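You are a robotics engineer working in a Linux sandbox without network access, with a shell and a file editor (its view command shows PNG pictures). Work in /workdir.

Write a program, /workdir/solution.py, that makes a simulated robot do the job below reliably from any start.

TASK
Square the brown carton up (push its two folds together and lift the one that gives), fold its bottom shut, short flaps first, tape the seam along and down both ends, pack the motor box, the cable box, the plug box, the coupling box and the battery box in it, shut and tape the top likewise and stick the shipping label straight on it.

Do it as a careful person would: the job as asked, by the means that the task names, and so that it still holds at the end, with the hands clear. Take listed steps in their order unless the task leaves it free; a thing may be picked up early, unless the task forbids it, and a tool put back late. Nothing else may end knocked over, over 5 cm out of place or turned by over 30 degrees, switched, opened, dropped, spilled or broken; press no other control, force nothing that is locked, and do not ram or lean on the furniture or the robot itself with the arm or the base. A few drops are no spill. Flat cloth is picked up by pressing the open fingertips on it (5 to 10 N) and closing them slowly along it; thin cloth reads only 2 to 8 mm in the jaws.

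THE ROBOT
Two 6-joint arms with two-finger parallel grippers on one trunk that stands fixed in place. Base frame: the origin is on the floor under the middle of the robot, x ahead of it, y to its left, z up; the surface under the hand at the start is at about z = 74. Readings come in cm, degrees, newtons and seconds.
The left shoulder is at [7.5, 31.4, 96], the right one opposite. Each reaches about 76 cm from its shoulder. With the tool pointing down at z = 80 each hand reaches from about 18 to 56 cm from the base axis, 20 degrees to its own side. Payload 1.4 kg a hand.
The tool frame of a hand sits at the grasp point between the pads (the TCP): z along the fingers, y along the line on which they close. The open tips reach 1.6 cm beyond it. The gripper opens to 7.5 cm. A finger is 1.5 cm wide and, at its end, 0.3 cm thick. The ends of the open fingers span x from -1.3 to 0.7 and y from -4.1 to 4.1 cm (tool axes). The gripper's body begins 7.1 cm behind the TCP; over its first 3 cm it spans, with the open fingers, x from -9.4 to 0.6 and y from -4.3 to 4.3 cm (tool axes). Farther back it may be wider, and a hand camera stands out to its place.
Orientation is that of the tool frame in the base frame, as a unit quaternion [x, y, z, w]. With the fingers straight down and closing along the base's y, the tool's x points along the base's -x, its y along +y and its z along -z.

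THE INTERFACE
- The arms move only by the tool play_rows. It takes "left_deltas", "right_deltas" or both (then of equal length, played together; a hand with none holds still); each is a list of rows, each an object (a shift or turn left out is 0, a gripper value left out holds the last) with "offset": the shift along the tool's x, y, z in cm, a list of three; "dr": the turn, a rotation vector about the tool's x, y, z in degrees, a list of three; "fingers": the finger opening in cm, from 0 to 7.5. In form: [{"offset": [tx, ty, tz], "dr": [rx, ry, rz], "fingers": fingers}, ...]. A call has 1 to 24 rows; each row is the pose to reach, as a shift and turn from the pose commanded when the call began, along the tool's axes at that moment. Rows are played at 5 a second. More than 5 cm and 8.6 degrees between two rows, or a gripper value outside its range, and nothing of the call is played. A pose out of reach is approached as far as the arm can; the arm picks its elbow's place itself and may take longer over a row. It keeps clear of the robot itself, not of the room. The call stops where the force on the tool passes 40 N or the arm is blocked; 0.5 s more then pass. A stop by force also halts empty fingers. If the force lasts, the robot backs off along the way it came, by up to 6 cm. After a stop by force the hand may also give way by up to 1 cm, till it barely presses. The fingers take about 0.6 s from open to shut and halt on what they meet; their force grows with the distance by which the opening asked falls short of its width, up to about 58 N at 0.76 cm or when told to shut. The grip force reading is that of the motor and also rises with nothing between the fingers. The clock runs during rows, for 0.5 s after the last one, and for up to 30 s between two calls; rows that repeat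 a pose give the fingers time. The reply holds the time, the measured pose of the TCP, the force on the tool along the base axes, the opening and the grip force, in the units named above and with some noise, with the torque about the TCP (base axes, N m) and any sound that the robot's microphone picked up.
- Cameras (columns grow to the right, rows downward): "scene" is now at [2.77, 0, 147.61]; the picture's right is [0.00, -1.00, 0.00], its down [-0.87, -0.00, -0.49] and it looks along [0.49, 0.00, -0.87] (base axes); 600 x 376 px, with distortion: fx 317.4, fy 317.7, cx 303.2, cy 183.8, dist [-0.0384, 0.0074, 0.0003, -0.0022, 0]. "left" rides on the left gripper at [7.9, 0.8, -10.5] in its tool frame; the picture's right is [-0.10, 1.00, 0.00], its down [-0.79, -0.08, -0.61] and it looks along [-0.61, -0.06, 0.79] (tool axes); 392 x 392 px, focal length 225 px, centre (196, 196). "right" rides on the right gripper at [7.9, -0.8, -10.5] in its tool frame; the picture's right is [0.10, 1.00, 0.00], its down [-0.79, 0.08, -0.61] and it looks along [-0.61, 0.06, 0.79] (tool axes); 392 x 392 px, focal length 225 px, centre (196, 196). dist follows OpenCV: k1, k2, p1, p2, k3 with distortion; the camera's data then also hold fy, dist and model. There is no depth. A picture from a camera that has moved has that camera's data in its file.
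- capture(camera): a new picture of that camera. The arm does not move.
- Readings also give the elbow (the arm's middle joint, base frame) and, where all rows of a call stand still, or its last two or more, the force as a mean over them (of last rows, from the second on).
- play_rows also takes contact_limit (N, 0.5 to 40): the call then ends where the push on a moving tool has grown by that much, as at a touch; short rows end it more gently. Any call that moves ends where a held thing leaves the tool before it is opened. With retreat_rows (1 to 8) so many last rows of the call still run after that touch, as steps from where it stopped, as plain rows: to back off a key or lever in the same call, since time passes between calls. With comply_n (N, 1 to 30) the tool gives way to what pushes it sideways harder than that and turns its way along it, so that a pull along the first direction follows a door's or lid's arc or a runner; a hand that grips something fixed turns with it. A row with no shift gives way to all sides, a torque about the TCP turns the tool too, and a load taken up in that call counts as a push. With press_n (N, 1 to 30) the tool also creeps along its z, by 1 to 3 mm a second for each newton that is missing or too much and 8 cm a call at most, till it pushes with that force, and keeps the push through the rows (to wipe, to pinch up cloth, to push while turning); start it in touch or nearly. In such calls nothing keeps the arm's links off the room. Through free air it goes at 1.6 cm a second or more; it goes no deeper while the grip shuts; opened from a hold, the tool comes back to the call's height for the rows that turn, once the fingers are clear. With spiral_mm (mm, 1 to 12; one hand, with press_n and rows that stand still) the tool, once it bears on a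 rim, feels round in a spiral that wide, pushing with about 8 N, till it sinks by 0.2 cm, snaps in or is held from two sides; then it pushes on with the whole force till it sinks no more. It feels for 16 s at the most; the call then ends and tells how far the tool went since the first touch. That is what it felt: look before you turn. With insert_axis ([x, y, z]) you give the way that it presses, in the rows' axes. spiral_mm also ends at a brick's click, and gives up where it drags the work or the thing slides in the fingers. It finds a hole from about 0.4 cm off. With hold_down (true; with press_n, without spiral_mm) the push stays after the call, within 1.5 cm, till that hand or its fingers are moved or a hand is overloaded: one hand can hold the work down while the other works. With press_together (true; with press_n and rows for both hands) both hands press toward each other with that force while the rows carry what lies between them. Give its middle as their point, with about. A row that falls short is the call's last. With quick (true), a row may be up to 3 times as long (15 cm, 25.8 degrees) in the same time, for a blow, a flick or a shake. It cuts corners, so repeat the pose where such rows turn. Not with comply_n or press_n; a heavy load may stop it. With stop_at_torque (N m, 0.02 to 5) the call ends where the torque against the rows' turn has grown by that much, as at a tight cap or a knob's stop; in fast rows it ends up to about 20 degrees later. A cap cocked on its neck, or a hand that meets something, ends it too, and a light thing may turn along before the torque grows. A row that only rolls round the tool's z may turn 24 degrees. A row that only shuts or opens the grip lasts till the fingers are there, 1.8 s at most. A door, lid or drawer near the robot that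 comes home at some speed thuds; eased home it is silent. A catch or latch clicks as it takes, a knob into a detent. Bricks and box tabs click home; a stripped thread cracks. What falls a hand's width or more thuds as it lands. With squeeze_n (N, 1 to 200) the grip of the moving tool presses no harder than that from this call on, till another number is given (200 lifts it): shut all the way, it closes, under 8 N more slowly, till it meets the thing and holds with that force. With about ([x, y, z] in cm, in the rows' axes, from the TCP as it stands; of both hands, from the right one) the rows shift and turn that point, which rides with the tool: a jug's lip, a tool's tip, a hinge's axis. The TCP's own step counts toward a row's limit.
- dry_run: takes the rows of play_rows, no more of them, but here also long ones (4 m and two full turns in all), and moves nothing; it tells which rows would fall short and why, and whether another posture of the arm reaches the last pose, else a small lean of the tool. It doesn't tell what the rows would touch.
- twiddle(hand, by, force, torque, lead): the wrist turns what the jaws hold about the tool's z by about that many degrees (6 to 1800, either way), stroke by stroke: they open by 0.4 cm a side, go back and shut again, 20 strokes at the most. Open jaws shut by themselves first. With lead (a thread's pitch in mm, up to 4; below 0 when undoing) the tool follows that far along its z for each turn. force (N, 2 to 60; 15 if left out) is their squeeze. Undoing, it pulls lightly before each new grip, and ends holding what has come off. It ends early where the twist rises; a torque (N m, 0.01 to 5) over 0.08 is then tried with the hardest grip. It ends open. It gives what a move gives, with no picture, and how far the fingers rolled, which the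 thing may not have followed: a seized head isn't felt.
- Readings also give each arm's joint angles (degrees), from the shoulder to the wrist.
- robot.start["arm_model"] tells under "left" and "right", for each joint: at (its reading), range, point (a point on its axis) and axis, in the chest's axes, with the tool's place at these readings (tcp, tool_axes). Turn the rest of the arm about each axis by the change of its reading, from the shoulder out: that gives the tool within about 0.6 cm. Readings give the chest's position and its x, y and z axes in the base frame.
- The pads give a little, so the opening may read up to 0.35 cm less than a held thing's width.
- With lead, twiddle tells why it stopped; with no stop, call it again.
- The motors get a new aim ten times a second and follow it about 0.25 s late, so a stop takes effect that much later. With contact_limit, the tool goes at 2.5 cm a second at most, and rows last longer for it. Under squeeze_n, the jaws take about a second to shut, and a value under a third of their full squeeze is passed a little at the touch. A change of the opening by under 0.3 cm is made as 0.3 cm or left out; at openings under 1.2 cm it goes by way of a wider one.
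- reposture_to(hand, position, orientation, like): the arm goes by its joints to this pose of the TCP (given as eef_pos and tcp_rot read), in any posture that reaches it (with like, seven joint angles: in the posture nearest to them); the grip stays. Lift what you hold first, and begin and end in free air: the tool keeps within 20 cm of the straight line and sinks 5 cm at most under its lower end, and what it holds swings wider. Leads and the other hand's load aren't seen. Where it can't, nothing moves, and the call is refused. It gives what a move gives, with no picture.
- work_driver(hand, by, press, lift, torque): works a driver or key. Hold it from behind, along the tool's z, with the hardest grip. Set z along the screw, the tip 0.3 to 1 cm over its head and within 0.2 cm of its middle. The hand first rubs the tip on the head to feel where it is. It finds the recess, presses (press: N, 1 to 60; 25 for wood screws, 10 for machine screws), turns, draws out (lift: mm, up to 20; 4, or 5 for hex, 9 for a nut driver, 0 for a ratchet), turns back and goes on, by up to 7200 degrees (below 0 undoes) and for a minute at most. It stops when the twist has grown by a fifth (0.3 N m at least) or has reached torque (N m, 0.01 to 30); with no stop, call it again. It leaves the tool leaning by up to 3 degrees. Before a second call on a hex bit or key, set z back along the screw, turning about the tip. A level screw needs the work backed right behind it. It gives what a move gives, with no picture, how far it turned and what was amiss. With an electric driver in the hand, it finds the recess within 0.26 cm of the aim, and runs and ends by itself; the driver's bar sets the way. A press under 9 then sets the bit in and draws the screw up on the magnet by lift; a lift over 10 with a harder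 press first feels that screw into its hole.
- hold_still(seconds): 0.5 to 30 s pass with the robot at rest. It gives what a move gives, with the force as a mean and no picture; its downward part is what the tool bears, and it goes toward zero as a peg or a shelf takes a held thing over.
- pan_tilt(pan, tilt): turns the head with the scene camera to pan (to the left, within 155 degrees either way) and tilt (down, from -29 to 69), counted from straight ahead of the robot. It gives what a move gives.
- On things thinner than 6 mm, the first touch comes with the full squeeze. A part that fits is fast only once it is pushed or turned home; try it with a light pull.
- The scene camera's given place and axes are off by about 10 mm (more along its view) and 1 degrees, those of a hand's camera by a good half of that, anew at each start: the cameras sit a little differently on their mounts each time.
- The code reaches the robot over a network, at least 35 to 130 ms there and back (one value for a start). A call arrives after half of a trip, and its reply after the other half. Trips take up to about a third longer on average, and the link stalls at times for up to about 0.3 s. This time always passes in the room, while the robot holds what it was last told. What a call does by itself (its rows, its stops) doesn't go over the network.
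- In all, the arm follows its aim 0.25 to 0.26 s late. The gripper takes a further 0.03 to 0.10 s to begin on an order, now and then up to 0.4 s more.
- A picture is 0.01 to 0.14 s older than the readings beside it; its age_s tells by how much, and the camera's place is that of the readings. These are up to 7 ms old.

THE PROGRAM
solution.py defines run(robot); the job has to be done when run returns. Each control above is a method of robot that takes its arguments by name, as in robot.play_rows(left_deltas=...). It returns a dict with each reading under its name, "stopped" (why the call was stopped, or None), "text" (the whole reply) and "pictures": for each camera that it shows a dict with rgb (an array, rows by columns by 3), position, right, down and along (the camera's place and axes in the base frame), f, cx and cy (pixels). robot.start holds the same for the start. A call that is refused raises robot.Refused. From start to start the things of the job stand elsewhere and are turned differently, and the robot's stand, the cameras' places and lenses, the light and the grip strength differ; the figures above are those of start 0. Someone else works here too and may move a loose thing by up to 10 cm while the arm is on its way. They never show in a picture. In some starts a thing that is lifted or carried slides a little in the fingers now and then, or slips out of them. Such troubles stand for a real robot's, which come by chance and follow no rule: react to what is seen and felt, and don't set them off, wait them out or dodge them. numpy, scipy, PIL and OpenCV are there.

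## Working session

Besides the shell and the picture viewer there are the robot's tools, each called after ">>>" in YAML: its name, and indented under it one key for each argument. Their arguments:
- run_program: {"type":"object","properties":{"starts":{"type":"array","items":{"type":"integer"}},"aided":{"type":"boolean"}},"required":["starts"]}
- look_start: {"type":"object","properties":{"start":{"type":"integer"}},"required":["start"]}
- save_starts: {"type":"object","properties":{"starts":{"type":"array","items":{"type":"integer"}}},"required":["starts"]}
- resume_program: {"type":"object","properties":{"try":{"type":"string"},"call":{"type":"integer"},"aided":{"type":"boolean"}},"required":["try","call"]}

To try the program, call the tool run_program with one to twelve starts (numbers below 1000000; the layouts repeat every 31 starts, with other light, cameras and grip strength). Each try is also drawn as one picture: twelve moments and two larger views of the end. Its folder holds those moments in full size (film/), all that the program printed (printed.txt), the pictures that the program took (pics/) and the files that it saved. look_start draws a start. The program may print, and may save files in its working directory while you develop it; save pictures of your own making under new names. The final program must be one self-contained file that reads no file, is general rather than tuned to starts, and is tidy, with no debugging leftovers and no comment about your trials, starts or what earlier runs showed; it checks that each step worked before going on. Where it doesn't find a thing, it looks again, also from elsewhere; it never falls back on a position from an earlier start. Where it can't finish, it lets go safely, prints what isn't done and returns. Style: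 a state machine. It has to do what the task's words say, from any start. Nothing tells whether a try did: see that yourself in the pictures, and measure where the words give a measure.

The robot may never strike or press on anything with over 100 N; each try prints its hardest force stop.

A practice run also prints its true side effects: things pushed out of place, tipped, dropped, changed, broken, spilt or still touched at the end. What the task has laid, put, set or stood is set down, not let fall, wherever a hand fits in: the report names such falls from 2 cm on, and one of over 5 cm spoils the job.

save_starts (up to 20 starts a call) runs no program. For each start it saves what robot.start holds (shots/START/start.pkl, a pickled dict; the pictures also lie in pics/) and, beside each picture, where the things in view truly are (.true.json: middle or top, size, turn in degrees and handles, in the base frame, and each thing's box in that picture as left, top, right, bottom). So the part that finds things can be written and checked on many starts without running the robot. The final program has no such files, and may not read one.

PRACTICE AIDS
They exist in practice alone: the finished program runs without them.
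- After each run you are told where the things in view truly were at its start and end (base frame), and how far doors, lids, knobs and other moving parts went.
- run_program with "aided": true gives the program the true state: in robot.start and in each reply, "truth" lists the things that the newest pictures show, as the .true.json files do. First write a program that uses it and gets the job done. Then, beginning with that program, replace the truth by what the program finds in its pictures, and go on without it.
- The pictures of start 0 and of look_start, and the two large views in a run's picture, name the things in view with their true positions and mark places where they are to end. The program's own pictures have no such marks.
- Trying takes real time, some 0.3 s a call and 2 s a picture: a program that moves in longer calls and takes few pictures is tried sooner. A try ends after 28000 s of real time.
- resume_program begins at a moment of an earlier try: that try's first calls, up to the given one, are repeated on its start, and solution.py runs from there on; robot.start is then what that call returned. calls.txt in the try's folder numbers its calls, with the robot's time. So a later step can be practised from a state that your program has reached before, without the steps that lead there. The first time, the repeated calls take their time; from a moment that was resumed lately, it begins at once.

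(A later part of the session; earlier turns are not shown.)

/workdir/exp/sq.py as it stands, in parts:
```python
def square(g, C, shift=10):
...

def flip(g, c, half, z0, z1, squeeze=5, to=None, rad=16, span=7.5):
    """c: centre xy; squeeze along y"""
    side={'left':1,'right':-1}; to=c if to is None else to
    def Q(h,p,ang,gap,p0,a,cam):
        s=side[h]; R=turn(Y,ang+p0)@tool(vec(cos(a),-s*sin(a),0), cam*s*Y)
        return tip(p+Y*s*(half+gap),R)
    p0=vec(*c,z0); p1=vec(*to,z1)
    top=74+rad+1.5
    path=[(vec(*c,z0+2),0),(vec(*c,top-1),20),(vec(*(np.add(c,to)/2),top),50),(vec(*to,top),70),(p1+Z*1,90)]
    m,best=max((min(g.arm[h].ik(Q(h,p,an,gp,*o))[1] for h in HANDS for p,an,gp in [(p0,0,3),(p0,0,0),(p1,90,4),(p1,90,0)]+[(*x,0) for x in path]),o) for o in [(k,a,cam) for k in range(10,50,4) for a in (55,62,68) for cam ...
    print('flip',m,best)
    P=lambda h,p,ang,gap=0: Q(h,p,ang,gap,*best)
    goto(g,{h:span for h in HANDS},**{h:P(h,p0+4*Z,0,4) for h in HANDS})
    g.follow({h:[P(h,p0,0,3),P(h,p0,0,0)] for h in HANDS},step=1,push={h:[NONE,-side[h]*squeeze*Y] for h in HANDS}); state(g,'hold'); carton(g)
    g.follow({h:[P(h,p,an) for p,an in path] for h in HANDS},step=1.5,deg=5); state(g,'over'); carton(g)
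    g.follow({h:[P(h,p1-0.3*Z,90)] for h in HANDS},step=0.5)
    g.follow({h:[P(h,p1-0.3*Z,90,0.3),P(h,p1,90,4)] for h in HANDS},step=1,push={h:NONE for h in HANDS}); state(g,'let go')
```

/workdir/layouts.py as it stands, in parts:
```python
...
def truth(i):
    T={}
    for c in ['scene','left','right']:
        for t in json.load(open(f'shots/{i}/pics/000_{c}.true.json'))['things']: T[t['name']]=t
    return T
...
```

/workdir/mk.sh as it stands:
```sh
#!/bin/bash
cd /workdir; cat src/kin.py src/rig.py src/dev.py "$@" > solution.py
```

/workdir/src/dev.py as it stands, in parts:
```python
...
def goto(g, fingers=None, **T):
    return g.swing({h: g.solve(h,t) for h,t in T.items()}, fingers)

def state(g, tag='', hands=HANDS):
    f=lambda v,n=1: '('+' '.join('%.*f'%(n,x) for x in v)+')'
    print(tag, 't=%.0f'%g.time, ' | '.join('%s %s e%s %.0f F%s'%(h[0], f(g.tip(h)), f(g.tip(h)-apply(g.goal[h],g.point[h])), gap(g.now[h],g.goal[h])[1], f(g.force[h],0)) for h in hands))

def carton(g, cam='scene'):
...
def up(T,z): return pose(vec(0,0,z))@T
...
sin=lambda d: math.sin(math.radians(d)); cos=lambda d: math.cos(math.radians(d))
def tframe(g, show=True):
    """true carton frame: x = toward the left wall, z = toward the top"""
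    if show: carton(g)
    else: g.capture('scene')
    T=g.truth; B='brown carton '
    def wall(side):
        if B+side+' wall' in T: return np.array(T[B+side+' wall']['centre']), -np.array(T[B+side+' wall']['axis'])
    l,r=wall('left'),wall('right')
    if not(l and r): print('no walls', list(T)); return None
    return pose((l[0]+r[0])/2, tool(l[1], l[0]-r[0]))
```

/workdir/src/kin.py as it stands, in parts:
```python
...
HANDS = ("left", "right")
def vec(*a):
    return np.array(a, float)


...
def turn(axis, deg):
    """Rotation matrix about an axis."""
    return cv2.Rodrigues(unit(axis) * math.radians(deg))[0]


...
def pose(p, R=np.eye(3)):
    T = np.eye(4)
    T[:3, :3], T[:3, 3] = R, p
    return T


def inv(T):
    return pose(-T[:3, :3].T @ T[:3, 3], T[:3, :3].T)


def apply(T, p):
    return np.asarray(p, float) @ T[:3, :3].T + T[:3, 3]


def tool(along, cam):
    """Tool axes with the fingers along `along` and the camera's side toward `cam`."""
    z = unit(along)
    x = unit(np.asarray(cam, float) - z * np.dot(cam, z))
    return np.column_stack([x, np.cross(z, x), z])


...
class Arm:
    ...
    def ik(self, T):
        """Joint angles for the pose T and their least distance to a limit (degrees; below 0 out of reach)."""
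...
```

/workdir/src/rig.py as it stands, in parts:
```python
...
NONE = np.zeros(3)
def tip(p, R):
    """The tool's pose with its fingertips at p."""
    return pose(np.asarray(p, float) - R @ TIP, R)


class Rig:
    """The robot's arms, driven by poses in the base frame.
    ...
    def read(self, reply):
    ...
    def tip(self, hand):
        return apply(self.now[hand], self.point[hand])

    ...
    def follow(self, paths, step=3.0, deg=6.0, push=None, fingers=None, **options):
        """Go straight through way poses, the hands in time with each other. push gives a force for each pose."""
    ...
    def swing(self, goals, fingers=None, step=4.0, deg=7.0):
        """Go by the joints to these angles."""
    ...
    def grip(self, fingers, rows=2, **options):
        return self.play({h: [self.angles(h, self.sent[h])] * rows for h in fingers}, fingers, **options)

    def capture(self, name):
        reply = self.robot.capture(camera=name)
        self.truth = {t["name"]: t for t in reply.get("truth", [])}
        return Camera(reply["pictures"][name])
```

```bash
cd /workdir && cat > exp/e12.py <<'EOF'
def run(robot):
    g = Rig(robot)
    import io, contextlib
    if g.time==0:
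        with contextlib.redirect_stdout(io.StringIO()): square(g,pose(vec(39,8.5,74)))
    side={'left':1,'right':-1}
    def z(tag):
        F=tframe(g,False); 
        if tag: print(tag, F[:3,3], F[:3,0],g.truth['brown carton left wall']['now'], '| L',g.tip('left').round(1),'R',g.tip('right').round(1))
        return F
    tests=[('open fwd 68',7.5,lambda s:turn(Y,26)@tool(vec(cos(68),-s*sin(68),0),-s*Y))]
    tests+=[('closed yz %d'%a,0,lambda s,a=a:tool(vec(0,-s*sin(a),-cos(a)),-X)) for a in (30,40,50,60)]
    tests+=[('open yz %d'%a,7.5,lambda s,a=a:tool(vec(0,-s*sin(a),-cos(a)),-X)) for a in (12,)]
    tests+=[('open cam in %d'%a,6,lambda s,a=a:turn(Y,-30)@tool(vec(0,-s*sin(a),-cos(a)),-s*Y)) for a in (42,52)]
    for name,width,mk in tests:
        F=z('')
        ex=4.0*cos(12) if name.startswith('open yz') else 0
        P=lambda h,gap,dz=0: tip(F[:3,3]+side[h]*Y*(12.3+gap+ex)+dz*Z,mk(side[h]))
        try:
            goto(g,{h:width for h in HANDS},**{h:P(h,4,1) for h in HANDS})
            g.follow({h:[P(h,0),P(h,0)] for h in HANDS},step=1,push={h:[NONE,-side[h]*6*Y] for h in HANDS})
            g.follow({h:[P(h,0,3)] for h in HANDS},step=1); z(name)
            g.follow({h:[P(h,0),P(h,0),P(h,4)] for h in HANDS},step=1,push={h:[-side[h]*6*Y,NONE,NONE] for h in HANDS})
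        except Trouble as e: print(name,e)
EOF
./mk.sh exp/sq.py exp/e12.py
```

```text
(no output)
```

>>> run_program:
  starts: [48]
  aided: true

```text
start 48: the program crashed; ended at 27 s after 17 calls; force stops 0; side effects: none; picture: runs/021_start48/film.png
truly, at the start (base frame, cm): brown carton middle [39.0, 8.5, 74.2], turned -90.0 degrees; motor box middle [26.4, 36.3, 76.1], turned -177.0 degrees; brown carton inside top [34.5, 8.5, 82.8], turned -90.0 degrees; cable box middle [61.4, 12.4, 75.8], turned 146.0 degrees; plug box middle [38.8, 33.5, 75.6], turned -85.0 degrees; coupling box middle [60.5, 40.1, 76.0], turned -95.0 degrees; battery box middle [65.4, 28.4, 75.3], turned -27.0 degrees; shipping label middle [64.5, -33.0, 81.5], turned -90.0 degrees; brown carton back bottom flap middle [29.6, -8.5, 75.2], turned to 0.0 degrees (shut 90.0, open 0.0); brown carton front bottom flap middle [29.6, 8.5, 74.2], turned to 0.0 degrees (shut 90.0, open 0.0); brown carton left bottom flap middle [30.0, 12.0, 74.9], turned to 0.0 degrees (shut 90.0, open 0.0); brown carton back wall middle [39.0, -8.5, 75.2], turned to 178.0 degrees (shut 90.0, open 0.0); brown carton left wall middle [39.0, 12.0, 74.9], turned to 2.0 degrees (shut 90.0, open 0.0); brown carton left top flap middle [48.0, 12.0, 74.9], turned to 0.0 degrees (shut 90.0, open 0.0); brown carton back top flap middle [48.4, -8.5, 75.2], turned to 0.0 degrees (shut 90.0, open 0.0); brown carton front top flap middle [48.4, 8.5, 74.2], turned to 0.0 degrees (shut 90.0, open 0.0)
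truly, at the end (base frame, cm): brown carton middle [38.8, 0.1, 74.2], turned -90.0 degrees; motor box middle [26.4, 36.3, 76.1], turned -177.0 degrees; cable box middle [61.4, 12.4, 75.8], turned 146.0 degrees; plug box middle [38.8, 33.5, 75.6], turned -85.0 degrees; coupling box middle [60.5, 40.1, 76.0], turned -95.0 degrees; battery box middle [65.4, 28.4, 75.3], turned -27.0 degrees; shipping label middle [64.5, -33.0, 81.5], turned -90.0 degrees; brown carton left wall middle [38.8, 11.9, 82.9], turned to 86.9 degrees (shut 90.0, open 0.0); brown carton right wall middle [38.8, -12.5, 82.8], turned to 86.9 degrees (shut 90.0, open 0.0); brown carton left bottom flap middle [29.8, 11.9, 82.9], turned to 0.0 degrees (shut 90.0, open 0.0); brown carton left top flap middle [47.8, 11.8, 82.9], turned to 0.0 degrees (shut 90.0, open 0.0); brown carton right top flap middle [47.8, -12.5, 82.8], turned to -0.0 degrees (shut 90.0, open 0.0); brown carton right bottom flap middle [29.8, -12.5, 82.8], turned to -0.0 degrees (shut 90.0, open 0.0); red tape gun middle [40.4, -35.6, 76.9], turned 10.0 degrees; brown carton back wall middle [38.8, -0.8, 91.5], turned to 93.1 degrees (shut 90.0, open 0.0); brown carton front bottom flap middle [29.4, 0.2, 74.2], turned to 0.1 degrees (shut 90.0, open 0.0)
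truly, parts that move: brown carton back bottom flap turns from 90 (shut) to 0 (open) degrees: 0 at the start, 0 to 0 on the way, 0 at the end; brown carton front bottom flap turns from 90 (shut) to 0 (open) degrees: 0 at the start, 0 to 0.2 on the way, 0.1 at the end; brown carton left bottom flap turns from 90 (shut) to 0 (open) degrees: 0 at the start, 0 to 0 on the way, 0 at the end; brown carton back wall turns from 90 (shut) to 0 (open) degrees: 178 at the start, 45 to 178 on the way, 93.1 at the end; brown carton left wall turns from 90 (shut) to 0 (open) degrees: 2 at the start, 2 to 135 on the way, 86.9 at the end; brown carton left top flap turns from 90 (shut) to 0 (open) degrees: 0 at the start, 0 to 0 on the way, 0 at the end; brown carton back top flap turns from 90 (shut) to 0 (open) degrees: 0 at the start, 0 to 0 on the way, 0 at the end; brown carton front top flap turns from 90 (shut) to 0 (open) degrees: 0 at the start, 0 to 0.2 on the way, 0.2 at the end
no walls ['brown carton', 'motor box', 'brown carton inside', 'cable box', 'plug box', 'coupling box', 'battery box', 'shipping label', 'brown carton left wall', 'brown carton left bottom flap', 'brown carton left top flap', 'brown carton right top flap', 'brown carton right bottom flap', 'red tape gun', 'brown carton back wall', 'brown carton front bottom flap']
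Traceback (most recent call last):
  File "solution.py", line 453, in run
    goto(g,{h:width for h in HANDS},**{h:P(h,4,1) for h in HANDS})
                                         ~^^^^^^^
  File "solution.py", line 451, in <lambda>
    P=lambda h,gap,dz=0: tip(F[:3,3]+side[h]*Y*(12.3+gap+ex)+dz*Z,mk(side[h]))
                             ~^^^^^^
TypeError: 'NoneType' object is not subscriptable
```

```bash
cd /workdir && python3 - <<'EOF'
s=open('src/dev.py').read()
s=s[:s.index('def tframe')]+'''def tframe(g, show=True):
    """true carton frame: x = toward the left wall, z = toward the top"""
    if show: carton(g)
    else: g.capture('scene')
    T=g.truth; B='brown carton '
    th=getattr(g,'tth',90)
    for s in ('left','right','back'):
        if B+s+' wall' in T: th=T[B+s+' wall']['now']; th=180-th if s=='back' else th
    g.tth=th
    d=vec(-cos(th),sin(th),0); n=vec(sin(th),cos(th),0)
    W={'front':-8.5*d-0.15*Y,'back':8.5*d+0.15*Y,'left':12*X+0.17*n,'right':-12*X-0.17*n}
    a,b=[],[]
    for s,w in W.items():
        k=B+s+' wall' if s!='front' else B[:-1]
        if k in T: a.append(w); b.append(T[k]['centre'])
        for e,sg in (('top',1),('bottom',-1)):
            k=B+s+' '+e+' flap'
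            if k in T: a.append(w+Z*sg*(4.7 if s in('left','right') else 5.1)); b.append(T[k]['pivot'])
    a,b=np.array(a),np.array(b,float)
    if len(a)<3: print('no walls',list(T)); return None
    R=Rot.align_vectors(b-b.mean(0),a-a.mean(0))[0].as_matrix()
    return pose(b.mean(0)-R@a.mean(0),R)
'''
open('src/dev.py','w').write(s)
EOF
sed -i "s/g.truth\['brown carton left wall'\]\['now'\]/g.tth/" exp/e12.py; ./mk.sh exp/sq.py exp/e12.py
```

```text
(no output)
```

>>> resume_program:
  try: "runs/021_start48"
  call: 16
  aided: true

```text
start 48: the program ran to its end; ended at 90 s after 48 calls; force stops 0; side effects: none; picture: runs/022_start48/film.png
truly, at the start (base frame, cm): brown carton middle [39.0, 8.5, 74.2], turned -90.0 degrees; motor box middle [26.4, 36.3, 76.1], turned -177.0 degrees; brown carton inside top [34.5, 8.5, 82.8], turned -90.0 degrees; cable box middle [61.4, 12.4, 75.8], turned 146.0 degrees; plug box middle [38.8, 33.5, 75.6], turned -85.0 degrees; coupling box middle [60.5, 40.1, 76.0], turned -95.0 degrees; battery box middle [65.4, 28.4, 75.3], turned -27.0 degrees; shipping label middle [64.5, -33.0, 81.5], turned -90.0 degrees; brown carton back bottom flap middle [29.6, -8.5, 75.2], turned to 0.0 degrees (shut 90.0, open 0.0); brown carton front bottom flap middle [29.6, 8.5, 74.2], turned to 0.0 degrees (shut 90.0, open 0.0); brown carton left bottom flap middle [30.0, 12.0, 74.9], turned to 0.0 degrees (shut 90.0, open 0.0); brown carton back wall middle [39.0, -8.5, 75.2], turned to 178.0 degrees (shut 90.0, open 0.0); brown carton left wall middle [39.0, 12.0, 74.9], turned to 2.0 degrees (shut 90.0, open 0.0); brown carton left top flap middle [48.0, 12.0, 74.9], turned to 0.0 degrees (shut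 90.0, open 0.0); brown carton back top flap middle [48.4, -8.5, 75.2], turned to 0.0 degrees (shut 90.0, open 0.0); brown carton front top flap middle [48.4, 8.5, 74.2], turned to 0.0 degrees (shut 90.0, open 0.0)
truly, at the end (base frame, cm): brown carton middle [38.2, -1.4, 74.2], turned -89.0 degrees; motor box middle [26.4, 36.3, 76.1], turned -177.0 degrees; cable box middle [61.4, 12.4, 75.8], turned 146.0 degrees; plug box middle [38.8, 33.5, 75.6], turned -85.0 degrees; coupling box middle [60.5, 40.1, 76.0], turned -95.0 degrees; battery box middle [65.4, 28.4, 75.3], turned -27.0 degrees; shipping label middle [64.5, -33.0, 81.5], turned -90.0 degrees; brown carton right wall middle [38.5, -14.1, 82.8], turned to 86.9 degrees (shut 90.0, open 0.0); brown carton left wall middle [38.0, 10.3, 82.9], turned to 86.9 degrees (shut 90.0, open 0.0); brown carton right bottom flap middle [29.5, -14.2, 82.8], turned to -0.0 degrees (shut 90.0, open 0.0); brown carton left bottom flap middle [29.0, 10.1, 82.9], turned to 0.0 degrees (shut 90.0, open 0.0); brown carton left top flap middle [47.0, 10.4, 82.9], turned to 1.4 degrees (shut 90.0, open 0.0); brown carton right top flap middle [47.5, -13.8, 82.8], turned to 1.4 degrees (shut 90.0, open 0.0); brown carton back wall middle [38.2, -2.3, 91.5], turned to 93.1 degrees (shut 90.0, open 0.0); red tape gun middle [40.5, -35.7, 76.9], turned 9.0 degrees; brown carton back bottom flap middle [28.9, -2.5, 91.5], turned to 0.1 degrees (shut 90.0, open 0.0)
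truly, parts that move: brown carton back bottom flap turns from 90 (shut) to 0 (open) degrees: 0 at the start, 0 to 0.1 on the way, 0.1 at the end; brown carton front bottom flap turns from 90 (shut) to 0 (open) degrees: 0 at the start, 0 to 0.2 on the way, 0.2 at the end; brown carton left bottom flap turns from 90 (shut) to 0 (open) degrees: 0 at the start, 0 to 0 on the way, 0 at the end; brown carton back wall turns from 90 (shut) to 0 (open) degrees: 178 at the start, 45 to 178 on the way, 93.1 at the end; brown carton left wall turns from 90 (shut) to 0 (open) degrees: 2 at the start, 2 to 135 on the way, 86.9 at the end; brown carton left top flap turns from 90 (shut) to 0 (open) degrees: 0 at the start, 0 to 2.1 on the way, 1.4 at the end; brown carton back top flap turns from 90 (shut) to 0 (open) degrees: 0 at the start, 0 to 0.1 on the way, 0.1 at the end; brown carton front top flap turns from 90 (shut) to 0 (open) degrees: 0 at the start, 0 to 0.2 on the way, 0.2 at the end
open fwd 68 [38.79 -0.38 82.88] [ 0.02  1.   -0.  ] 91.2 | L [39.1 12.4 85.8] R [ 38.9 -12.9  86. ]
closed yz 30 [38.79 -0.91 85.66] [ 0.  1. -0.] 87.1 | L [38.8 11.2 85.8] R [ 39.  -13.2  85.8]
closed yz 40 [38.83 -0.8  85.63] [-0.01  1.   -0.02] 87.2 | L [38.7 11.4 85.6] R [ 39.  -13.   85.9]
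closed yz 50 [38.7  -0.85 85.7 ] [-0.01  1.   -0.01] 87.1 | L [38.6 11.4 85.9] R [ 38.8 -13.1  85.8]
closed yz 60 [38.3  -0.77 82.85] [-0.01  1.    0.  ] 87.9 | L [38.5 11.4 85.9] R [ 38.4 -13.1  85.9]
open yz 12 [38.42 -0.81 85.46] [-0.02  1.   -0.01] 88.4 | L [38.6 15.8 85.7] R [ 38.7 -17.7  85.8]
open cam in 42 [38.14 -0.95 82.88] [-0.02  1.    0.  ] 90.5 | L [38.8 11.9 85.8] R [ 39.1 -13.9  86.1]
open cam in 52 [38.27 -1.41 82.85] [-0.03  1.    0.  ] 89.6 | L [38.8 11.4 85.8] R [ 39.  -14.3  86.1]
```

```bash
cd /workdir
python3 - <<'EOF'
s=open('exp/sq.py').read()
s=s.replace("tool(vec(cos(a),-s*sin(a),0), cam*s*Y)","tool(vec(cos(a),-s*sin(a),0), -Z)")
s=s.replace("for k in range(10,50,4) for a in (55,62,68) for cam in (1,-1)","for k in range(20,50,3) for a in (36,42) for cam in (1,)").replace("span=7.5","span=0").replace("squeeze=5","squeeze=7")
open('exp/sq.py','w').write(s)
EOF
./mk.sh exp/sq.py exp/e11.py; cat > exp/e11.py <<'EOF'
def run(robot):
    g = Rig(robot)
    F=tframe(g)
    flip(g,F[:2,3],12.3,F[2,3],74+13.55,to=(42,0)); print(tframe(g))
EOF
./mk.sh exp/sq.py exp/e11.py
```

```text
(no output)
```

>>> resume_program:
  try: "runs/021_start48"
  call: 16
  aided: true

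```text
start 48: the program ran to its end; ended at 40 s after 9 calls; force stops 0; side effects: none; picture: runs/023_start48/film.png
truly, at the start (base frame, cm): brown carton middle [39.0, 8.5, 74.2], turned -90.0 degrees; motor box middle [26.4, 36.3, 76.1], turned -177.0 degrees; brown carton inside top [34.5, 8.5, 82.8], turned -90.0 degrees; cable box middle [61.4, 12.4, 75.8], turned 146.0 degrees; plug box middle [38.8, 33.5, 75.6], turned -85.0 degrees; coupling box middle [60.5, 40.1, 76.0], turned -95.0 degrees; battery box middle [65.4, 28.4, 75.3], turned -27.0 degrees; shipping label middle [64.5, -33.0, 81.5], turned -90.0 degrees; brown carton back bottom flap middle [29.6, -8.5, 75.2], turned to 0.0 degrees (shut 90.0, open 0.0); brown carton front bottom flap middle [29.6, 8.5, 74.2], turned to 0.0 degrees (shut 90.0, open 0.0); brown carton left bottom flap middle [30.0, 12.0, 74.9], turned to 0.0 degrees (shut 90.0, open 0.0); brown carton back wall middle [39.0, -8.5, 75.2], turned to 178.0 degrees (shut 90.0, open 0.0); brown carton left wall middle [39.0, 12.0, 74.9], turned to 2.0 degrees (shut 90.0, open 0.0); brown carton left top flap middle [48.0, 12.0, 74.9], turned to 0.0 degrees (shut 90.0, open 0.0); brown carton back top flap middle [48.4, -8.5, 75.2], turned to 0.0 degrees (shut 90.0, open 0.0); brown carton front top flap middle [48.4, 8.5, 74.2], turned to 0.0 degrees (shut 90.0, open 0.0)
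truly, at the end (base frame, cm): brown carton middle [42.1, -2.3, 89.3], turned -88.0 degrees; motor box middle [26.4, 36.3, 76.1], turned -177.0 degrees; brown carton inside top [50.8, -2.7, 93.8], turned -88.0 degrees; cable box middle [61.4, 12.4, 75.8], turned 146.0 degrees; plug box middle [38.8, 33.5, 75.6], turned -85.0 degrees; coupling box middle [60.5, 40.1, 76.0], turned -95.0 degrees; shipping label middle [64.5, -33.0, 81.5], turned -90.0 degrees; brown carton right wall middle [51.3, -14.4, 87.4], turned to 87.4 degrees (shut 90.0, open 0.0); brown carton left wall middle [50.3, 9.7, 91.3], turned to 87.4 degrees (shut 90.0, open 0.0); brown carton right bottom flap middle [51.3, -15.8, 96.3], turned to -0.0 degrees (shut 90.0, open 0.0); brown carton left top flap middle [50.3, 11.1, 82.4], turned to -0.0 degrees (shut 90.0, open 0.0); brown carton right top flap middle [51.3, -12.9, 78.5], turned to 0.0 degrees (shut 90.0, open 0.0); brown carton left bottom flap middle [50.3, 8.2, 100.1], turned to 0.0 degrees (shut 90.0, open 0.0); brown carton front bottom flap middle [42.1, -3.8, 98.6], turned to 0.1 degrees (shut 90.0, open 0.0); brown carton front top flap middle [42.2, -0.8, 80.1], turned to 1.1 degrees (shut 90.0, open 0.0); red tape gun middle [40.4, -35.6, 76.9], turned 10.0 degrees
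truly, parts that move: brown carton back bottom flap turns from 90 (shut) to 0 (open) degrees: 0 at the start, 0 to 0.1 on the way, 0.1 at the end; brown carton front bottom flap turns from 90 (shut) to 0 (open) degrees: 0 at the start, 0 to 0.1 on the way, 0.1 at the end; brown carton left bottom flap turns from 90 (shut) to 0 (open) degrees: 0 at the start, 0 to 0 on the way, 0 at the end; brown carton back wall turns from 90 (shut) to 0 (open) degrees: 178 at the start, 90.9 to 178 on the way, 91.6 at the end; brown carton left wall turns from 90 (shut) to 0 (open) degrees: 2 at the start, 2 to 89.1 on the way, 87.4 at the end; brown carton left top flap turns from 90 (shut) to 0 (open) degrees: 0 at the start, 0 to 0 on the way, -0 at the end; brown carton back top flap turns from 90 (shut) to 0 (open) degrees: 0 at the start, 0 to 0.1 on the way, 0.1 at the end; brown carton front top flap turns from 90 (shut) to 0 (open) degrees: 0 at the start, 0 to 8.4 on the way, 1.1 at the end
     front [38.8, 0.1, 74.2] yaw -90.0 tilt 0; bw=93 lw=87 rw=87 fbf=0 lbf=0 rbf=-0 ftf=0 ltf=0 rtf=-0
flip 4.618170989188897 (23, 42, 1)
hold t=32 l (39.0 12.0 83.0) e(0.2 0.0 0.1) 0 F(-3 10 6) | r (39.1 -12.4 83.1) e(0.3 0.3 0.3) 1 F(-2 -9 2)
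     front [39.3, 0.0, 74.2] yaw -89.0 tilt 0; bw=91 lw=89 rw=89 bbf=0 fbf=0 lbf=0 rbf=-0 btf=0 ltf=0 rtf=-0
over t=37 l (42.2 12.3 89.0) e(0.2 0.0 0.5) 1 F(-10 5 1) | r (42.3 -12.2 89.0) e(0.3 0.1 0.5) 2 F(-10 -5 0)
     front [34.5, 0.2, 85.4] yaw -90.0 tilt 61; in [40.0, 0.2, 93.5] -90.0; bw=92 lw=88 rw=88 bbf=0 lbf=0 rbf=-0 ltf=-0 rtf=0
let go t=40 l (42.0 16.4 87.8) e(0.0 0.1 0.2) 0 F(-11 -2 -1) | r (42.2 -16.3 87.7) e(0.2 -0.0 0.2) 0 F(-10 2 0)
     front [42.1, -2.3, 89.3] yaw -88.0 tilt 90; in [50.8, -2.7, 93.8] -88.0; lw=87 rw=87 fbf=0 lbf=0 rbf=-0 ftf=1 ltf=-0 rtf=0
[[-0.04  1.    0.   50.78]
 [ 0.99  0.04  0.16 -2.34]
 [ 0.16  0.01 -0.99 89.34]
 [ 0.    0.    0.    1.  ]]
```

```bash
cd /workdir && cat >> exp/sq.py <<'EOF'
def hang(g, p0, half, top, p1, squeeze=6, a=38, spin=(60,100), show=True):
    side={'left':1,'right':-1}
    def P(h,p,ang,gap=0):
        s=side[h]; return tip(p+Y*s*(half+gap),turn(Y,ang)@tool(vec(cos(a),-s*sin(a),0), -Z))
    def tilt(tag):
        if show: F=tframe(g,False); print(tag,'up',F[:3,2],'x',F[:3,0],'c',F[:3,3],'grip',apply(inv(F),g.tip('left')),apply(inv(F),g.tip('right')),g.tth)
    s0,s1=spin
    goto(g,{h:0 for h in HANDS},**{h:P(h,p0+3*Z,s0,3) for h in HANDS})
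    g.follow({h:[P(h,p0,s0,1.5),P(h,p0,s0,0),P(h,p0,s0,0)] for h in HANDS},step=1,push={h:[NONE,NONE,-side[h]*squeeze*Y] for h in HANDS}); tilt('hold')
    for t in (0.33,0.66,1):
        p=p0+(p1-p0)*t; p[2]=p0[2]+(top-p0[2])*t
        g.follow({h:[P(h,p,s0+(s1-s0)*t)] for h in HANDS},step=1,deg=5); tilt(t)
    g.follow({h:[P(h,p1+0.3*Z,s1)] for h in HANDS},step=0.7); tilt('down')
    g.follow({h:[P(h,p1,s1,0.3),P(h,p1,s1,4)] for h in HANDS},step=1,push={h:NONE for h in HANDS}); tilt('free')
EOF
cat > exp/e11.py <<'EOF'
def run(robot):
    g = Rig(robot)
    F=tframe(g)
    hang(g,apply(F,vec(0,0,-3.2)),12.3,74+19.5,vec(42,0,74+13.55+3.2),spin=(65,95)); carton(g)
EOF
./mk.sh exp/sq.py exp/e11.py
```

```text
(no output)
```

>>> resume_program:
  try: "runs/021_start48"
  call: 16
  aided: true

```text
start 48: the program ran to its end; ended at 39 s after 15 calls; force stops 0; side effects: none; picture: runs/024_start48/film.png
truly, at the start (base frame, cm): brown carton middle [39.0, 8.5, 74.2], turned -90.0 degrees; motor box middle [26.4, 36.3, 76.1], turned -177.0 degrees; brown carton inside top [34.5, 8.5, 82.8], turned -90.0 degrees; cable box middle [61.4, 12.4, 75.8], turned 146.0 degrees; plug box middle [38.8, 33.5, 75.6], turned -85.0 degrees; coupling box middle [60.5, 40.1, 76.0], turned -95.0 degrees; battery box middle [65.4, 28.4, 75.3], turned -27.0 degrees; shipping label middle [64.5, -33.0, 81.5], turned -90.0 degrees; brown carton back bottom flap middle [29.6, -8.5, 75.2], turned to 0.0 degrees (shut 90.0, open 0.0); brown carton front bottom flap middle [29.6, 8.5, 74.2], turned to 0.0 degrees (shut 90.0, open 0.0); brown carton left bottom flap middle [30.0, 12.0, 74.9], turned to 0.0 degrees (shut 90.0, open 0.0); brown carton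 back wall middle [39.0, -8.5, 75.2], turned to 178.0 degrees (shut 90.0, open 0.0); brown carton left wall middle [39.0, 12.0, 74.9], turned to 2.0 degrees (shut 90.0, open 0.0); brown carton left top flap middle [48.0, 12.0, 74.9], turned to 0.0 degrees (shut 90.0, open 0.0); brown carton back top flap middle [48.4, -8.5, 75.2], turned to 0.0 degrees (shut 90.0, open 0.0); brown carton front top flap middle [48.4, 8.5, 74.2], turned to 0.0 degrees (shut 90.0, open 0.0)
truly, at the end (base frame, cm): brown carton middle [33.2, -0.7, 74.2], turned -90.0 degrees; motor box middle [26.4, 36.3, 76.1], turned -177.0 degrees; cable box middle [61.4, 12.4, 75.8], turned 146.0 degrees; plug box middle [38.8, 33.5, 75.6], turned -85.0 degrees; coupling box middle [60.5, 40.1, 76.0], turned -95.0 degrees; shipping label middle [64.5, -33.0, 81.5], turned -90.0 degrees; brown carton right top flap middle [42.1, -13.7, 82.8], turned to -0.0 degrees (shut 90.0, open 0.0); brown carton left top flap middle [42.3, 10.7, 82.9], turned to 0.0 degrees (shut 90.0, open 0.0); brown carton right wall middle [33.2, -13.6, 82.8], turned to 84.9 degrees (shut 90.0, open 0.0); brown carton left wall middle [33.3, 10.7, 82.9], turned to 84.9 degrees (shut 90.0, open 0.0); brown carton back top flap middle [42.6, -2.3, 91.5], turned to 0.4 degrees (shut 90.0, open 0.0); brown carton back wall middle [33.2, -2.2, 91.5], turned to 95.1 degrees (shut 90.0, open 0.0); brown carton right bottom flap middle [24.2, -13.6, 82.8], turned to 0.2 degrees (shut 90.0, open 0.0); brown carton left bottom flap middle [24.3, 10.7, 82.8], turned to 0.6 degrees (shut 90.0, open 0.0); red tape gun middle [40.4, -35.6, 76.9], turned 10.0 degrees; brown carton back bottom flap middle [23.8, -2.1, 91.4], turned to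 0.4 degrees (shut 90.0, open 0.0)
truly, parts that move: brown carton back bottom flap turns from 90 (shut) to 0 (open) degrees: 0 at the start, 0 to 0.4 on the way, 0.4 at the end; brown carton front bottom flap turns from 90 (shut) to 0 (open) degrees: 0 at the start, 0 to 0.1 on the way, 0.1 at the end; brown carton left bottom flap turns from 90 (shut) to 0 (open) degrees: 0 at the start, 0 to 0.6 on the way, 0.6 at the end; brown carton back wall turns from 90 (shut) to 0 (open) degrees: 178 at the start, 92.4 to 178 on the way, 95.1 at the end; brown carton left wall turns from 90 (shut) to 0 (open) degrees: 2 at the start, 2 to 87.6 on the way, 84.9 at the end; brown carton left top flap turns from 90 (shut) to 0 (open) degrees: 0 at the start, 0 to 0 on the way, 0 at the end; brown carton back top flap turns from 90 (shut) to 0 (open) degrees: 0 at the start, 0 to 0.4 on the way, 0.4 at the end; brown carton front top flap turns from 90 (shut) to 0 (open) degrees: 0 at the start, 0 to 0.2 on the way, 0.2 at the end
     front [38.8, 0.1, 74.2] yaw -90.0 tilt 0; bw=93 lw=87 rw=87 fbf=0 lbf=0 rbf=-0 ftf=0 ltf=0 rtf=-0
hold up [1. 0. 0.] x [-0.  1.  0.] c [38.88 -0.3  82.86] grip [12.23 -0.08 -3.44] [-12.29  -0.21  -3.53] 87.1
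0.33 up [ 0.98  0.01 -0.21] x [-0.01  1.   -0.  ] c [41.36 -0.14 85.54] grip [12.23  0.06 -3.34] [-12.3   -0.08  -3.37] 87.1
0.66 up [ 0.89  0.01 -0.46] x [-0.01  1.    0.  ] c [43.05 -0.05 88.08] grip [12.23  0.2  -3.41] [-12.26  -0.02  -3.41] 87.1
1 up [ 0.6  0.  -0.8] x [-0.02  1.   -0.01] c [44.08 -0.03 90.29] grip [12.2   0.42 -3.59] [-12.27   0.05  -3.36] 87.1
down up [ 0.54  0.01 -0.84] x [-0.02  1.   -0.  ] c [43.48 -0.04 89.59] grip [12.23 -0.15 -2.6 ] [-12.29  -0.42  -2.95] 87.6
free up [ 1.   -0.01 -0.  ] x [0.01 1.   0.  ] c [33.23 -1.45 82.86] grip [17.53  8.26  8.52] [-14.82   7.95   8.82] 85.0
     front [33.2, -0.7, 74.2] yaw -90.0 tilt 0; bw=95 lw=85 rw=85 bbf=0 lbf=1 rbf=0 btf=0 ltf=0 rtf=-0
```

```bash
cd /workdir && sed -i 's/74+19.5/74+21.5/' exp/e11.py && ./mk.sh exp/sq.py exp/e11.py
```

```text
(no output)
```

>>> resume_program:
  try: "runs/021_start48"
  call: 16
  aided: true

```text
start 48: the program ran to its end; ended at 40 s after 15 calls; force stops 0; side effects: none; picture: runs/025_start48/film.png
truly, at the start (base frame, cm): brown carton middle [39.0, 8.5, 74.2], turned -90.0 degrees; motor box middle [26.4, 36.3, 76.1], turned -177.0 degrees; brown carton inside top [34.5, 8.5, 82.8], turned -90.0 degrees; cable box middle [61.4, 12.4, 75.8], turned 146.0 degrees; plug box middle [38.8, 33.5, 75.6], turned -85.0 degrees; coupling box middle [60.5, 40.1, 76.0], turned -95.0 degrees; battery box middle [65.4, 28.4, 75.3], turned -27.0 degrees; shipping label middle [64.5, -33.0, 81.5], turned -90.0 degrees; brown carton back bottom flap middle [29.6, -8.5, 75.2], turned to 0.0 degrees (shut 90.0, open 0.0); brown carton front bottom flap middle [29.6, 8.5, 74.2], turned to 0.0 degrees (shut 90.0, open 0.0); brown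 carton left bottom flap middle [30.0, 12.0, 74.9], turned to 0.0 degrees (shut 90.0, open 0.0); brown carton back wall middle [39.0, -8.5, 75.2], turned to 178.0 degrees (shut 90.0, open 0.0); brown carton left wall middle [39.0, 12.0, 74.9], turned to 2.0 degrees (shut 90.0, open 0.0); brown carton left top flap middle [48.0, 12.0, 74.9], turned to 0.0 degrees (shut 90.0, open 0.0); brown carton back top flap middle [48.4, -8.5, 75.2], turned to 0.0 degrees (shut 90.0, open 0.0); brown carton front top flap middle [48.4, 8.5, 74.2], turned to 0.0 degrees (shut 90.0, open 0.0)
truly, at the end (base frame, cm): brown carton middle [35.0, 0.0, 87.6], turned -89.0 degrees; motor box middle [26.4, 36.3, 76.1], turned -177.0 degrees; brown carton inside top [43.7, 0.1, 92.1], turned -89.0 degrees; plug box middle [38.8, 33.5, 75.6], turned -85.0 degrees; coupling box middle [60.5, 40.1, 76.0], turned -95.0 degrees; shipping label middle [64.5, -33.0, 81.5], turned -90.0 degrees; brown carton right wall middle [43.8, -12.4, 87.6], turned to 87.7 degrees (shut 90.0, open 0.0); brown carton left bottom flap middle [43.5, 12.0, 96.6], turned to 0.0 degrees (shut 90.0, open 0.0); brown carton right bottom flap middle [43.8, -12.4, 96.6], turned to -0.0 degrees (shut 90.0, open 0.0); brown carton left wall middle [43.5, 12.0, 87.6], turned to 87.7 degrees (shut 90.0, open 0.0); brown carton right top flap middle [43.8, -12.4, 78.7], turned to -0.0 degrees (shut 90.0, open 0.0); brown carton left top flap middle [43.5, 12.0, 78.7], turned to 0.0 degrees (shut 90.0, open 0.0); brown carton front bottom flap middle [35.0, 0.0, 97.0], turned to 0.1 degrees (shut 90.0, open 0.0); brown carton back wall middle [52.3, -0.4, 87.6], turned to 92.3 degrees (shut 90.0, open 0.0); brown carton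 back bottom flap middle [52.3, -0.4, 97.0], turned to 0.0 degrees (shut 90.0, open 0.0); brown carton front top flap middle [35.1, 0.0, 78.3], turned to 1.3 degrees (shut 90.0, open 0.0)
truly, parts that move: brown carton back bottom flap turns from 90 (shut) to 0 (open) degrees: 0 at the start, 0 to 0.1 on the way, 0 at the end; brown carton front bottom flap turns from 90 (shut) to 0 (open) degrees: 0 at the start, 0 to 0.1 on the way, 0.1 at the end; brown carton left bottom flap turns from 90 (shut) to 0 (open) degrees: 0 at the start, 0 to 0 on the way, 0 at the end; brown carton back wall turns from 90 (shut) to 0 (open) degrees: 178 at the start, 91.6 to 178 on the way, 92.3 at the end; brown carton left wall turns from 90 (shut) to 0 (open) degrees: 2 at the start, 2 to 88.4 on the way, 87.7 at the end; brown carton left top flap turns from 90 (shut) to 0 (open) degrees: 0 at the start, 0 to 0 on the way, 0 at the end; brown carton back top flap turns from 90 (shut) to 0 (open) degrees: 0 at the start, 0 to 0.1 on the way, 0.1 at the end; brown carton front top flap turns from 90 (shut) to 0 (open) degrees: 0 at the start, 0 to 1.3 on the way, 1.3 at the end
     front [38.8, 0.1, 74.2] yaw -90.0 tilt 0; bw=93 lw=87 rw=87 fbf=0 lbf=0 rbf=-0 ftf=0 ltf=0 rtf=-0
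hold up [ 1. -0.  0.] x [0. 1. 0.] c [38.83 -0.3  82.86] grip [12.21  0.07 -3.27] [-12.3   -0.14  -3.41] 87.0
0.33 up [ 0.97  0.01 -0.25] x [-0.01  1.   -0.  ] c [41.22 -0.15 86.01] grip [12.21  0.19 -3.15] [-12.32  -0.    -3.21] 87.2
0.66 up [ 0.82  0.01 -0.57] x [-0.01  1.   -0.  ] c [42.68 -0.1  89.05] grip [12.23  0.41 -3.27] [-12.25   0.06  -3.24] 87.2
1 up [ 0.32  0.   -0.95] x [-0.03  1.   -0.01] c [42.96 -0.05 91.89] grip [12.2   0.62 -3.54] [-12.26   0.17  -3.21] 87.2
down up [ 0.18  0.   -0.98] x [-0.02  1.    0.  ] c [42.99 -0.18 88.58] grip [12.21  0.31 -3.38] [-12.25  -0.11  -3.17] 88.4
free up [-0. -0. -1.] x [-0.01  1.   -0.  ] c [43.65 -0.2  87.63] grip [16.31 -1.56 -3.53] [-16.08  -1.85  -3.21] 87.7
     front [35.0, 0.0, 87.6] yaw -89.0 tilt 90; in [43.7, 0.1, 92.1] -89.0; bw=92 lw=88 rw=88 bbf=0 fbf=0 lbf=0 rbf=-0 ftf=1 ltf=0 rtf=-0
```

```bash
cd /workdir && cat >> exp/sq.py <<'EOF'
def fold2(g, c, half, zh, angles, r=6.0, tag=''):
    side={'left':1,'right':-1}
    def P(h,phi):
        s=side[h]; a=np.interp(phi,(0,90,140),(58,35,22))
        p=vec(c[0],c[1]+s*half,zh)+r*vec(0,-s*sin(phi),cos(phi))+0.3*vec(0,s*cos(phi),sin(phi))
        return tip(p,tool(vec(0,-s*sin(a),-cos(a)),s*Y))
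    print(tag,[round(g.arm[h].ik(P(h,a))[1]) for h in HANDS for a in angles])
    return P
EOF
cat > exp/e11.py <<'EOF'
def run(robot):
    g = Rig(robot)
    F=tframe(g); c=F[:3,3]
    P=fold2(g,c,12.1,c[2]+4.7,(-25,0,45,90,135))
    goto(g,**{h:P(h,-25) for h in HANDS})
    last=-25
    def to(phi,f=0):
        nonlocal last
        A=np.linspace(last,phi,max(2,int(abs(phi-last)/15)+1))[1:]; last=phi
        g.follow({h:[P(h,a) for a in A] for h in HANDS},step=1.2,push={h:vec(0,-s*cos(phi),-sin(phi))*f for h,s in (('left',1),('right',-1))}); state(g,phi); carton(g)
    to(45,1); to(90,1); to(20); to(120,1); to(150,2); robot.hold_still(seconds=3); carton(g); to(90); to(30)
    robot.hold_still(seconds=10); carton(g)
EOF
./mk.sh exp/sq.py exp/e11.py; tail -3 runs/025_start48/calls.txt
```

```text
29 40.0 s play_rows
30 40.1 s capture
31 40.2 s capture
```

>>> resume_program:
  try: "runs/025_start48"
  call: 29
  aided: true

```text
start 48: the program ran to its end; ended at 73 s after 20 calls; force stops 0; side effects: none; picture: runs/026_start48/film.png
truly, at the start (base frame, cm): brown carton middle [39.0, 8.5, 74.2], turned -90.0 degrees; motor box middle [26.4, 36.3, 76.1], turned -177.0 degrees; brown carton inside top [34.5, 8.5, 82.8], turned -90.0 degrees; cable box middle [61.4, 12.4, 75.8], turned 146.0 degrees; plug box middle [38.8, 33.5, 75.6], turned -85.0 degrees; coupling box middle [60.5, 40.1, 76.0], turned -95.0 degrees; battery box middle [65.4, 28.4, 75.3], turned -27.0 degrees; shipping label middle [64.5, -33.0, 81.5], turned -90.0 degrees; brown carton back bottom flap middle [29.6, -8.5, 75.2], turned to 0.0 degrees (shut 90.0, open 0.0); brown carton front bottom flap middle [29.6, 8.5, 74.2], turned to 0.0 degrees (shut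 90.0, open 0.0); brown carton left bottom flap middle [30.0, 12.0, 74.9], turned to 0.0 degrees (shut 90.0, open 0.0); brown carton back wall middle [39.0, -8.5, 75.2], turned to 178.0 degrees (shut 90.0, open 0.0); brown carton left wall middle [39.0, 12.0, 74.9], turned to 2.0 degrees (shut 90.0, open 0.0); brown carton left top flap middle [48.0, 12.0, 74.9], turned to 0.0 degrees (shut 90.0, open 0.0); brown carton back top flap middle [48.4, -8.5, 75.2], turned to 0.0 degrees (shut 90.0, open 0.0); brown carton front top flap middle [48.4, 8.5, 74.2], turned to 0.0 degrees (shut 90.0, open 0.0)
truly, at the end (base frame, cm): brown carton middle [35.1, -0.1, 87.6], turned -89.0 degrees; motor box middle [26.4, 36.3, 76.1], turned -177.0 degrees; brown carton inside top [43.8, 0.1, 92.1], turned -89.0 degrees; cable box middle [61.4, 12.4, 75.8], turned 146.0 degrees; plug box middle [38.8, 33.5, 75.6], turned -85.0 degrees; coupling box middle [60.5, 40.1, 76.0], turned -95.0 degrees; battery box middle [65.4, 28.4, 75.3], turned -27.0 degrees; shipping label middle [64.5, -33.0, 81.5], turned -90.0 degrees; brown carton left bottom flap middle [43.5, 7.6, 92.8], turned to 84.3 degrees (shut 90.0, open 0.0); brown carton right bottom flap middle [44.1, -8.2, 92.9], turned to 82.5 degrees (shut 90.0, open 0.0); brown carton left wall middle [43.6, 11.9, 87.6], turned to 87.8 degrees (shut 90.0, open 0.0); brown carton right wall middle [44.0, -12.4, 87.6], turned to 87.8 degrees (shut 90.0, open 0.0); brown carton front bottom flap middle [35.0, -0.1, 97.0], turned to -1.5 degrees (shut 90.0, open 0.0); brown carton back bottom flap middle [52.6, -0.4, 97.0], turned to -1.5 degrees (shut 90.0, open 0.0); brown carton back wall middle [52.5, -0.4, 87.6], turned to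 92.2 degrees (shut 90.0, open 0.0); brown carton left top flap middle [43.6, 11.9, 78.7], turned to -0.0 degrees (shut 90.0, open 0.0)
truly, parts that move: brown carton back bottom flap turns from 90 (shut) to 0 (open) degrees: 0 at the start, -1.5 to 0.1 on the way, -1.5 at the end; brown carton front bottom flap turns from 90 (shut) to 0 (open) degrees: 0 at the start, -1.5 to 0.1 on the way, -1.5 at the end; brown carton left bottom flap turns from 90 (shut) to 0 (open) degrees: 0 at the start, 0 to 145.2 on the way, 84.3 at the end; brown carton back wall turns from 90 (shut) to 0 (open) degrees: 178 at the start, 91.6 to 178 on the way, 92.2 at the end; brown carton left wall turns from 90 (shut) to 0 (open) degrees: 2 at the start, 2 to 88.4 on the way, 87.8 at the end; brown carton left top flap turns from 90 (shut) to 0 (open) degrees: 0 at the start, 0 to 0 on the way, -0 at the end; brown carton back top flap turns from 90 (shut) to 0 (open) degrees: 0 at the start, 0 to 0.3 on the way, 0.3 at the end; brown carton front top flap turns from 90 (shut) to 0 (open) degrees: 0 at the start, 0 to 11.3 on the way, 1.3 at the end
     front [35.0, 0.0, 87.6] yaw -89.0 tilt 90; in [43.7, 0.1, 92.1] -89.0; bw=92 lw=88 rw=88 bbf=0 fbf=0 lbf=0 rbf=-0 ftf=1 ltf=0 rtf=-0
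 [22, 27, 32, 33, 33, 21, 26, 31, 33, 33]
45 t=46 l (44.4 9.4 96.8) e(0.7 1.5 0.1) 3 F(-8 7 -0) | r (44.1 -9.4 96.9) e(0.4 -1.1 0.1) 2 F(-8 -6 -1)
     front [35.0, 0.1, 87.6] yaw -89.0 tilt 90; in [43.7, 0.2, 92.1] -89.0; bw=92 lw=88 rw=88 bbf=0 fbf=0 lbf=31 rbf=34 ltf=0
90 t=48 l (44.5 7.0 93.6) e(0.8 1.1 1.0) 2 F(-7 6 3) | r (44.3 -7.0 93.5) e(0.7 -0.7 0.9) 2 F(-5 -5 3)
     front [35.2, 0.1, 87.6] yaw -89.0 tilt 90; in [43.9, 0.2, 92.1] -89.0; bw=92 lw=88 rw=88 bbf=-0 fbf=-0 lbf=80 rbf=80 ltf=0
20 t=50 l (43.9 10.3 98.0) e(0.2 0.2 -0.1) 1 F(8 -1 2) | r (43.8 -10.7 97.8) e(0.2 -0.1 -0.2) 1 F(9 1 2)
     front [34.8, 0.1, 87.6] yaw -89.0 tilt 90; in [43.5, 0.2, 92.1] -89.0; bw=93 lw=87 rw=87 bbf=-0 fbf=-0 lbf=40 rbf=40 ltf=-0
120 t=53 l (44.3 5.9 90.9) e(0.7 -0.7 1.3) 3 F(-5 2 2) | r (44.4 -6.3 90.6) e(0.8 0.7 1.0) 3 F(-3 -1 4)
     front [35.2, -0.1, 87.6] yaw -89.0 tilt 90; in [43.9, 0.1, 92.1] -89.0; bw=92 lw=88 rw=88 bbf=-2 fbf=-2 lbf=111 rbf=110 ltf=-0
150 t=54 l (44.0 7.9 88.2) e(0.4 -0.8 1.0) 2 F(-1 -3 4) | r (43.9 -8.4 87.9) e(0.3 0.7 0.6) 2 F(2 4 4)
     front [35.2, -0.1, 87.6] yaw -89.0 tilt 90; in [43.9, 0.1, 92.1] -89.0; bw=92 lw=88 rw=88 bbf=-2 lbf=143 rbf=141 ltf=-0 rtf=-0
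     front [35.2, -0.1, 87.6] yaw -89.0 tilt 90; in [43.9, 0.1, 92.1] -89.0; bw=92 lw=88 rw=88 bbf=-2 lbf=145 rbf=142 ltf=-0 rtf=-0
90 t=60 l (44.1 5.5 93.0) e(0.5 -0.4 0.4) 1 F(5 -2 -1) | r (44.1 -6.1 92.8) e(0.4 0.2 0.1) 1 F(1 1 -3)
     front [35.2, -0.1, 87.6] yaw -89.0 tilt 90; in [43.8, 0.1, 92.1] -89.0; bw=92 lw=88 rw=88 bbf=-2 fbf=-2 lbf=92 rbf=91 ltf=-0
30 t=62 l (43.7 9.3 97.4) e(0.1 0.1 -0.2) 1 F(7 -2 1) | r (43.8 -9.6 97.5) e(0.1 -0.0 -0.2) 1 F(8 3 1)
     front [35.1, -0.1, 87.6] yaw -89.0 tilt 90; in [43.8, 0.1, 92.1] -89.0; bw=92 lw=88 rw=88 bbf=-2 fbf=-2 lbf=84 rbf=82 ltf=-0
     front [35.1, -0.1, 87.6] yaw -89.0 tilt 90; in [43.8, 0.1, 92.1] -89.0; bw=92 lw=88 rw=88 bbf=-2 fbf=-2 lbf=84 rbf=82 ltf=-0
```

```bash
cd /workdir
cat > exp/e11.py <<'EOF'
def run(robot):
    g = Rig(robot)
    F=tframe(g); c=F[:3,3]; h='left'
    g.swing({'right':vec(-50,0,110,60,90,0)})
    Rz=lambda a: pose(c,turn(Z,a))@pose(-c)
    best=max((min(g.arm[h].ik(Rz(y)@T)[1] for y in (0,30,60,90)),a,dy,T) for a in range(15,70,5) for dy in (8,) for T in [pose(c+vec(8.8,dy,10.5),tool(vec(0,-cos(a),-sin(a)),-Z))])
    print(best[:3]); T=best[3]
    back=lambda T,d: T@pose(vec(0,0,-d))
    g.follow({h:[up(g.goal[h],4),back(T,9)]},fingers={h:5}); g.follow({h:[T]},step=1.5); state(g,'at',[h])
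    g.grip({h:0},4); carton(g); print(g.opening)
    g.follow({h:[up(T,2)]},step=1); carton(g); g.follow({h:[up(T,0.5)]},step=1)
    for y in (30,60,90):
        g.follow({h:[Rz(a)@up(T,0.5) for a in (y-20,y-10,y)]},step=1,deg=4); state(g,y,[h]); carton(g)
    g.grip({h:5}); g.follow({h:[back(g.goal[h],9)]}); print(tframe(g))
EOF
./mk.sh exp/sq.py exp/e11.py; tail -4 runs/026_start48/calls.txt
```

```text
46 62.5 s play_rows
47 62.6 s capture
48 73.1 s hold_still
49 73.2 s capture
```

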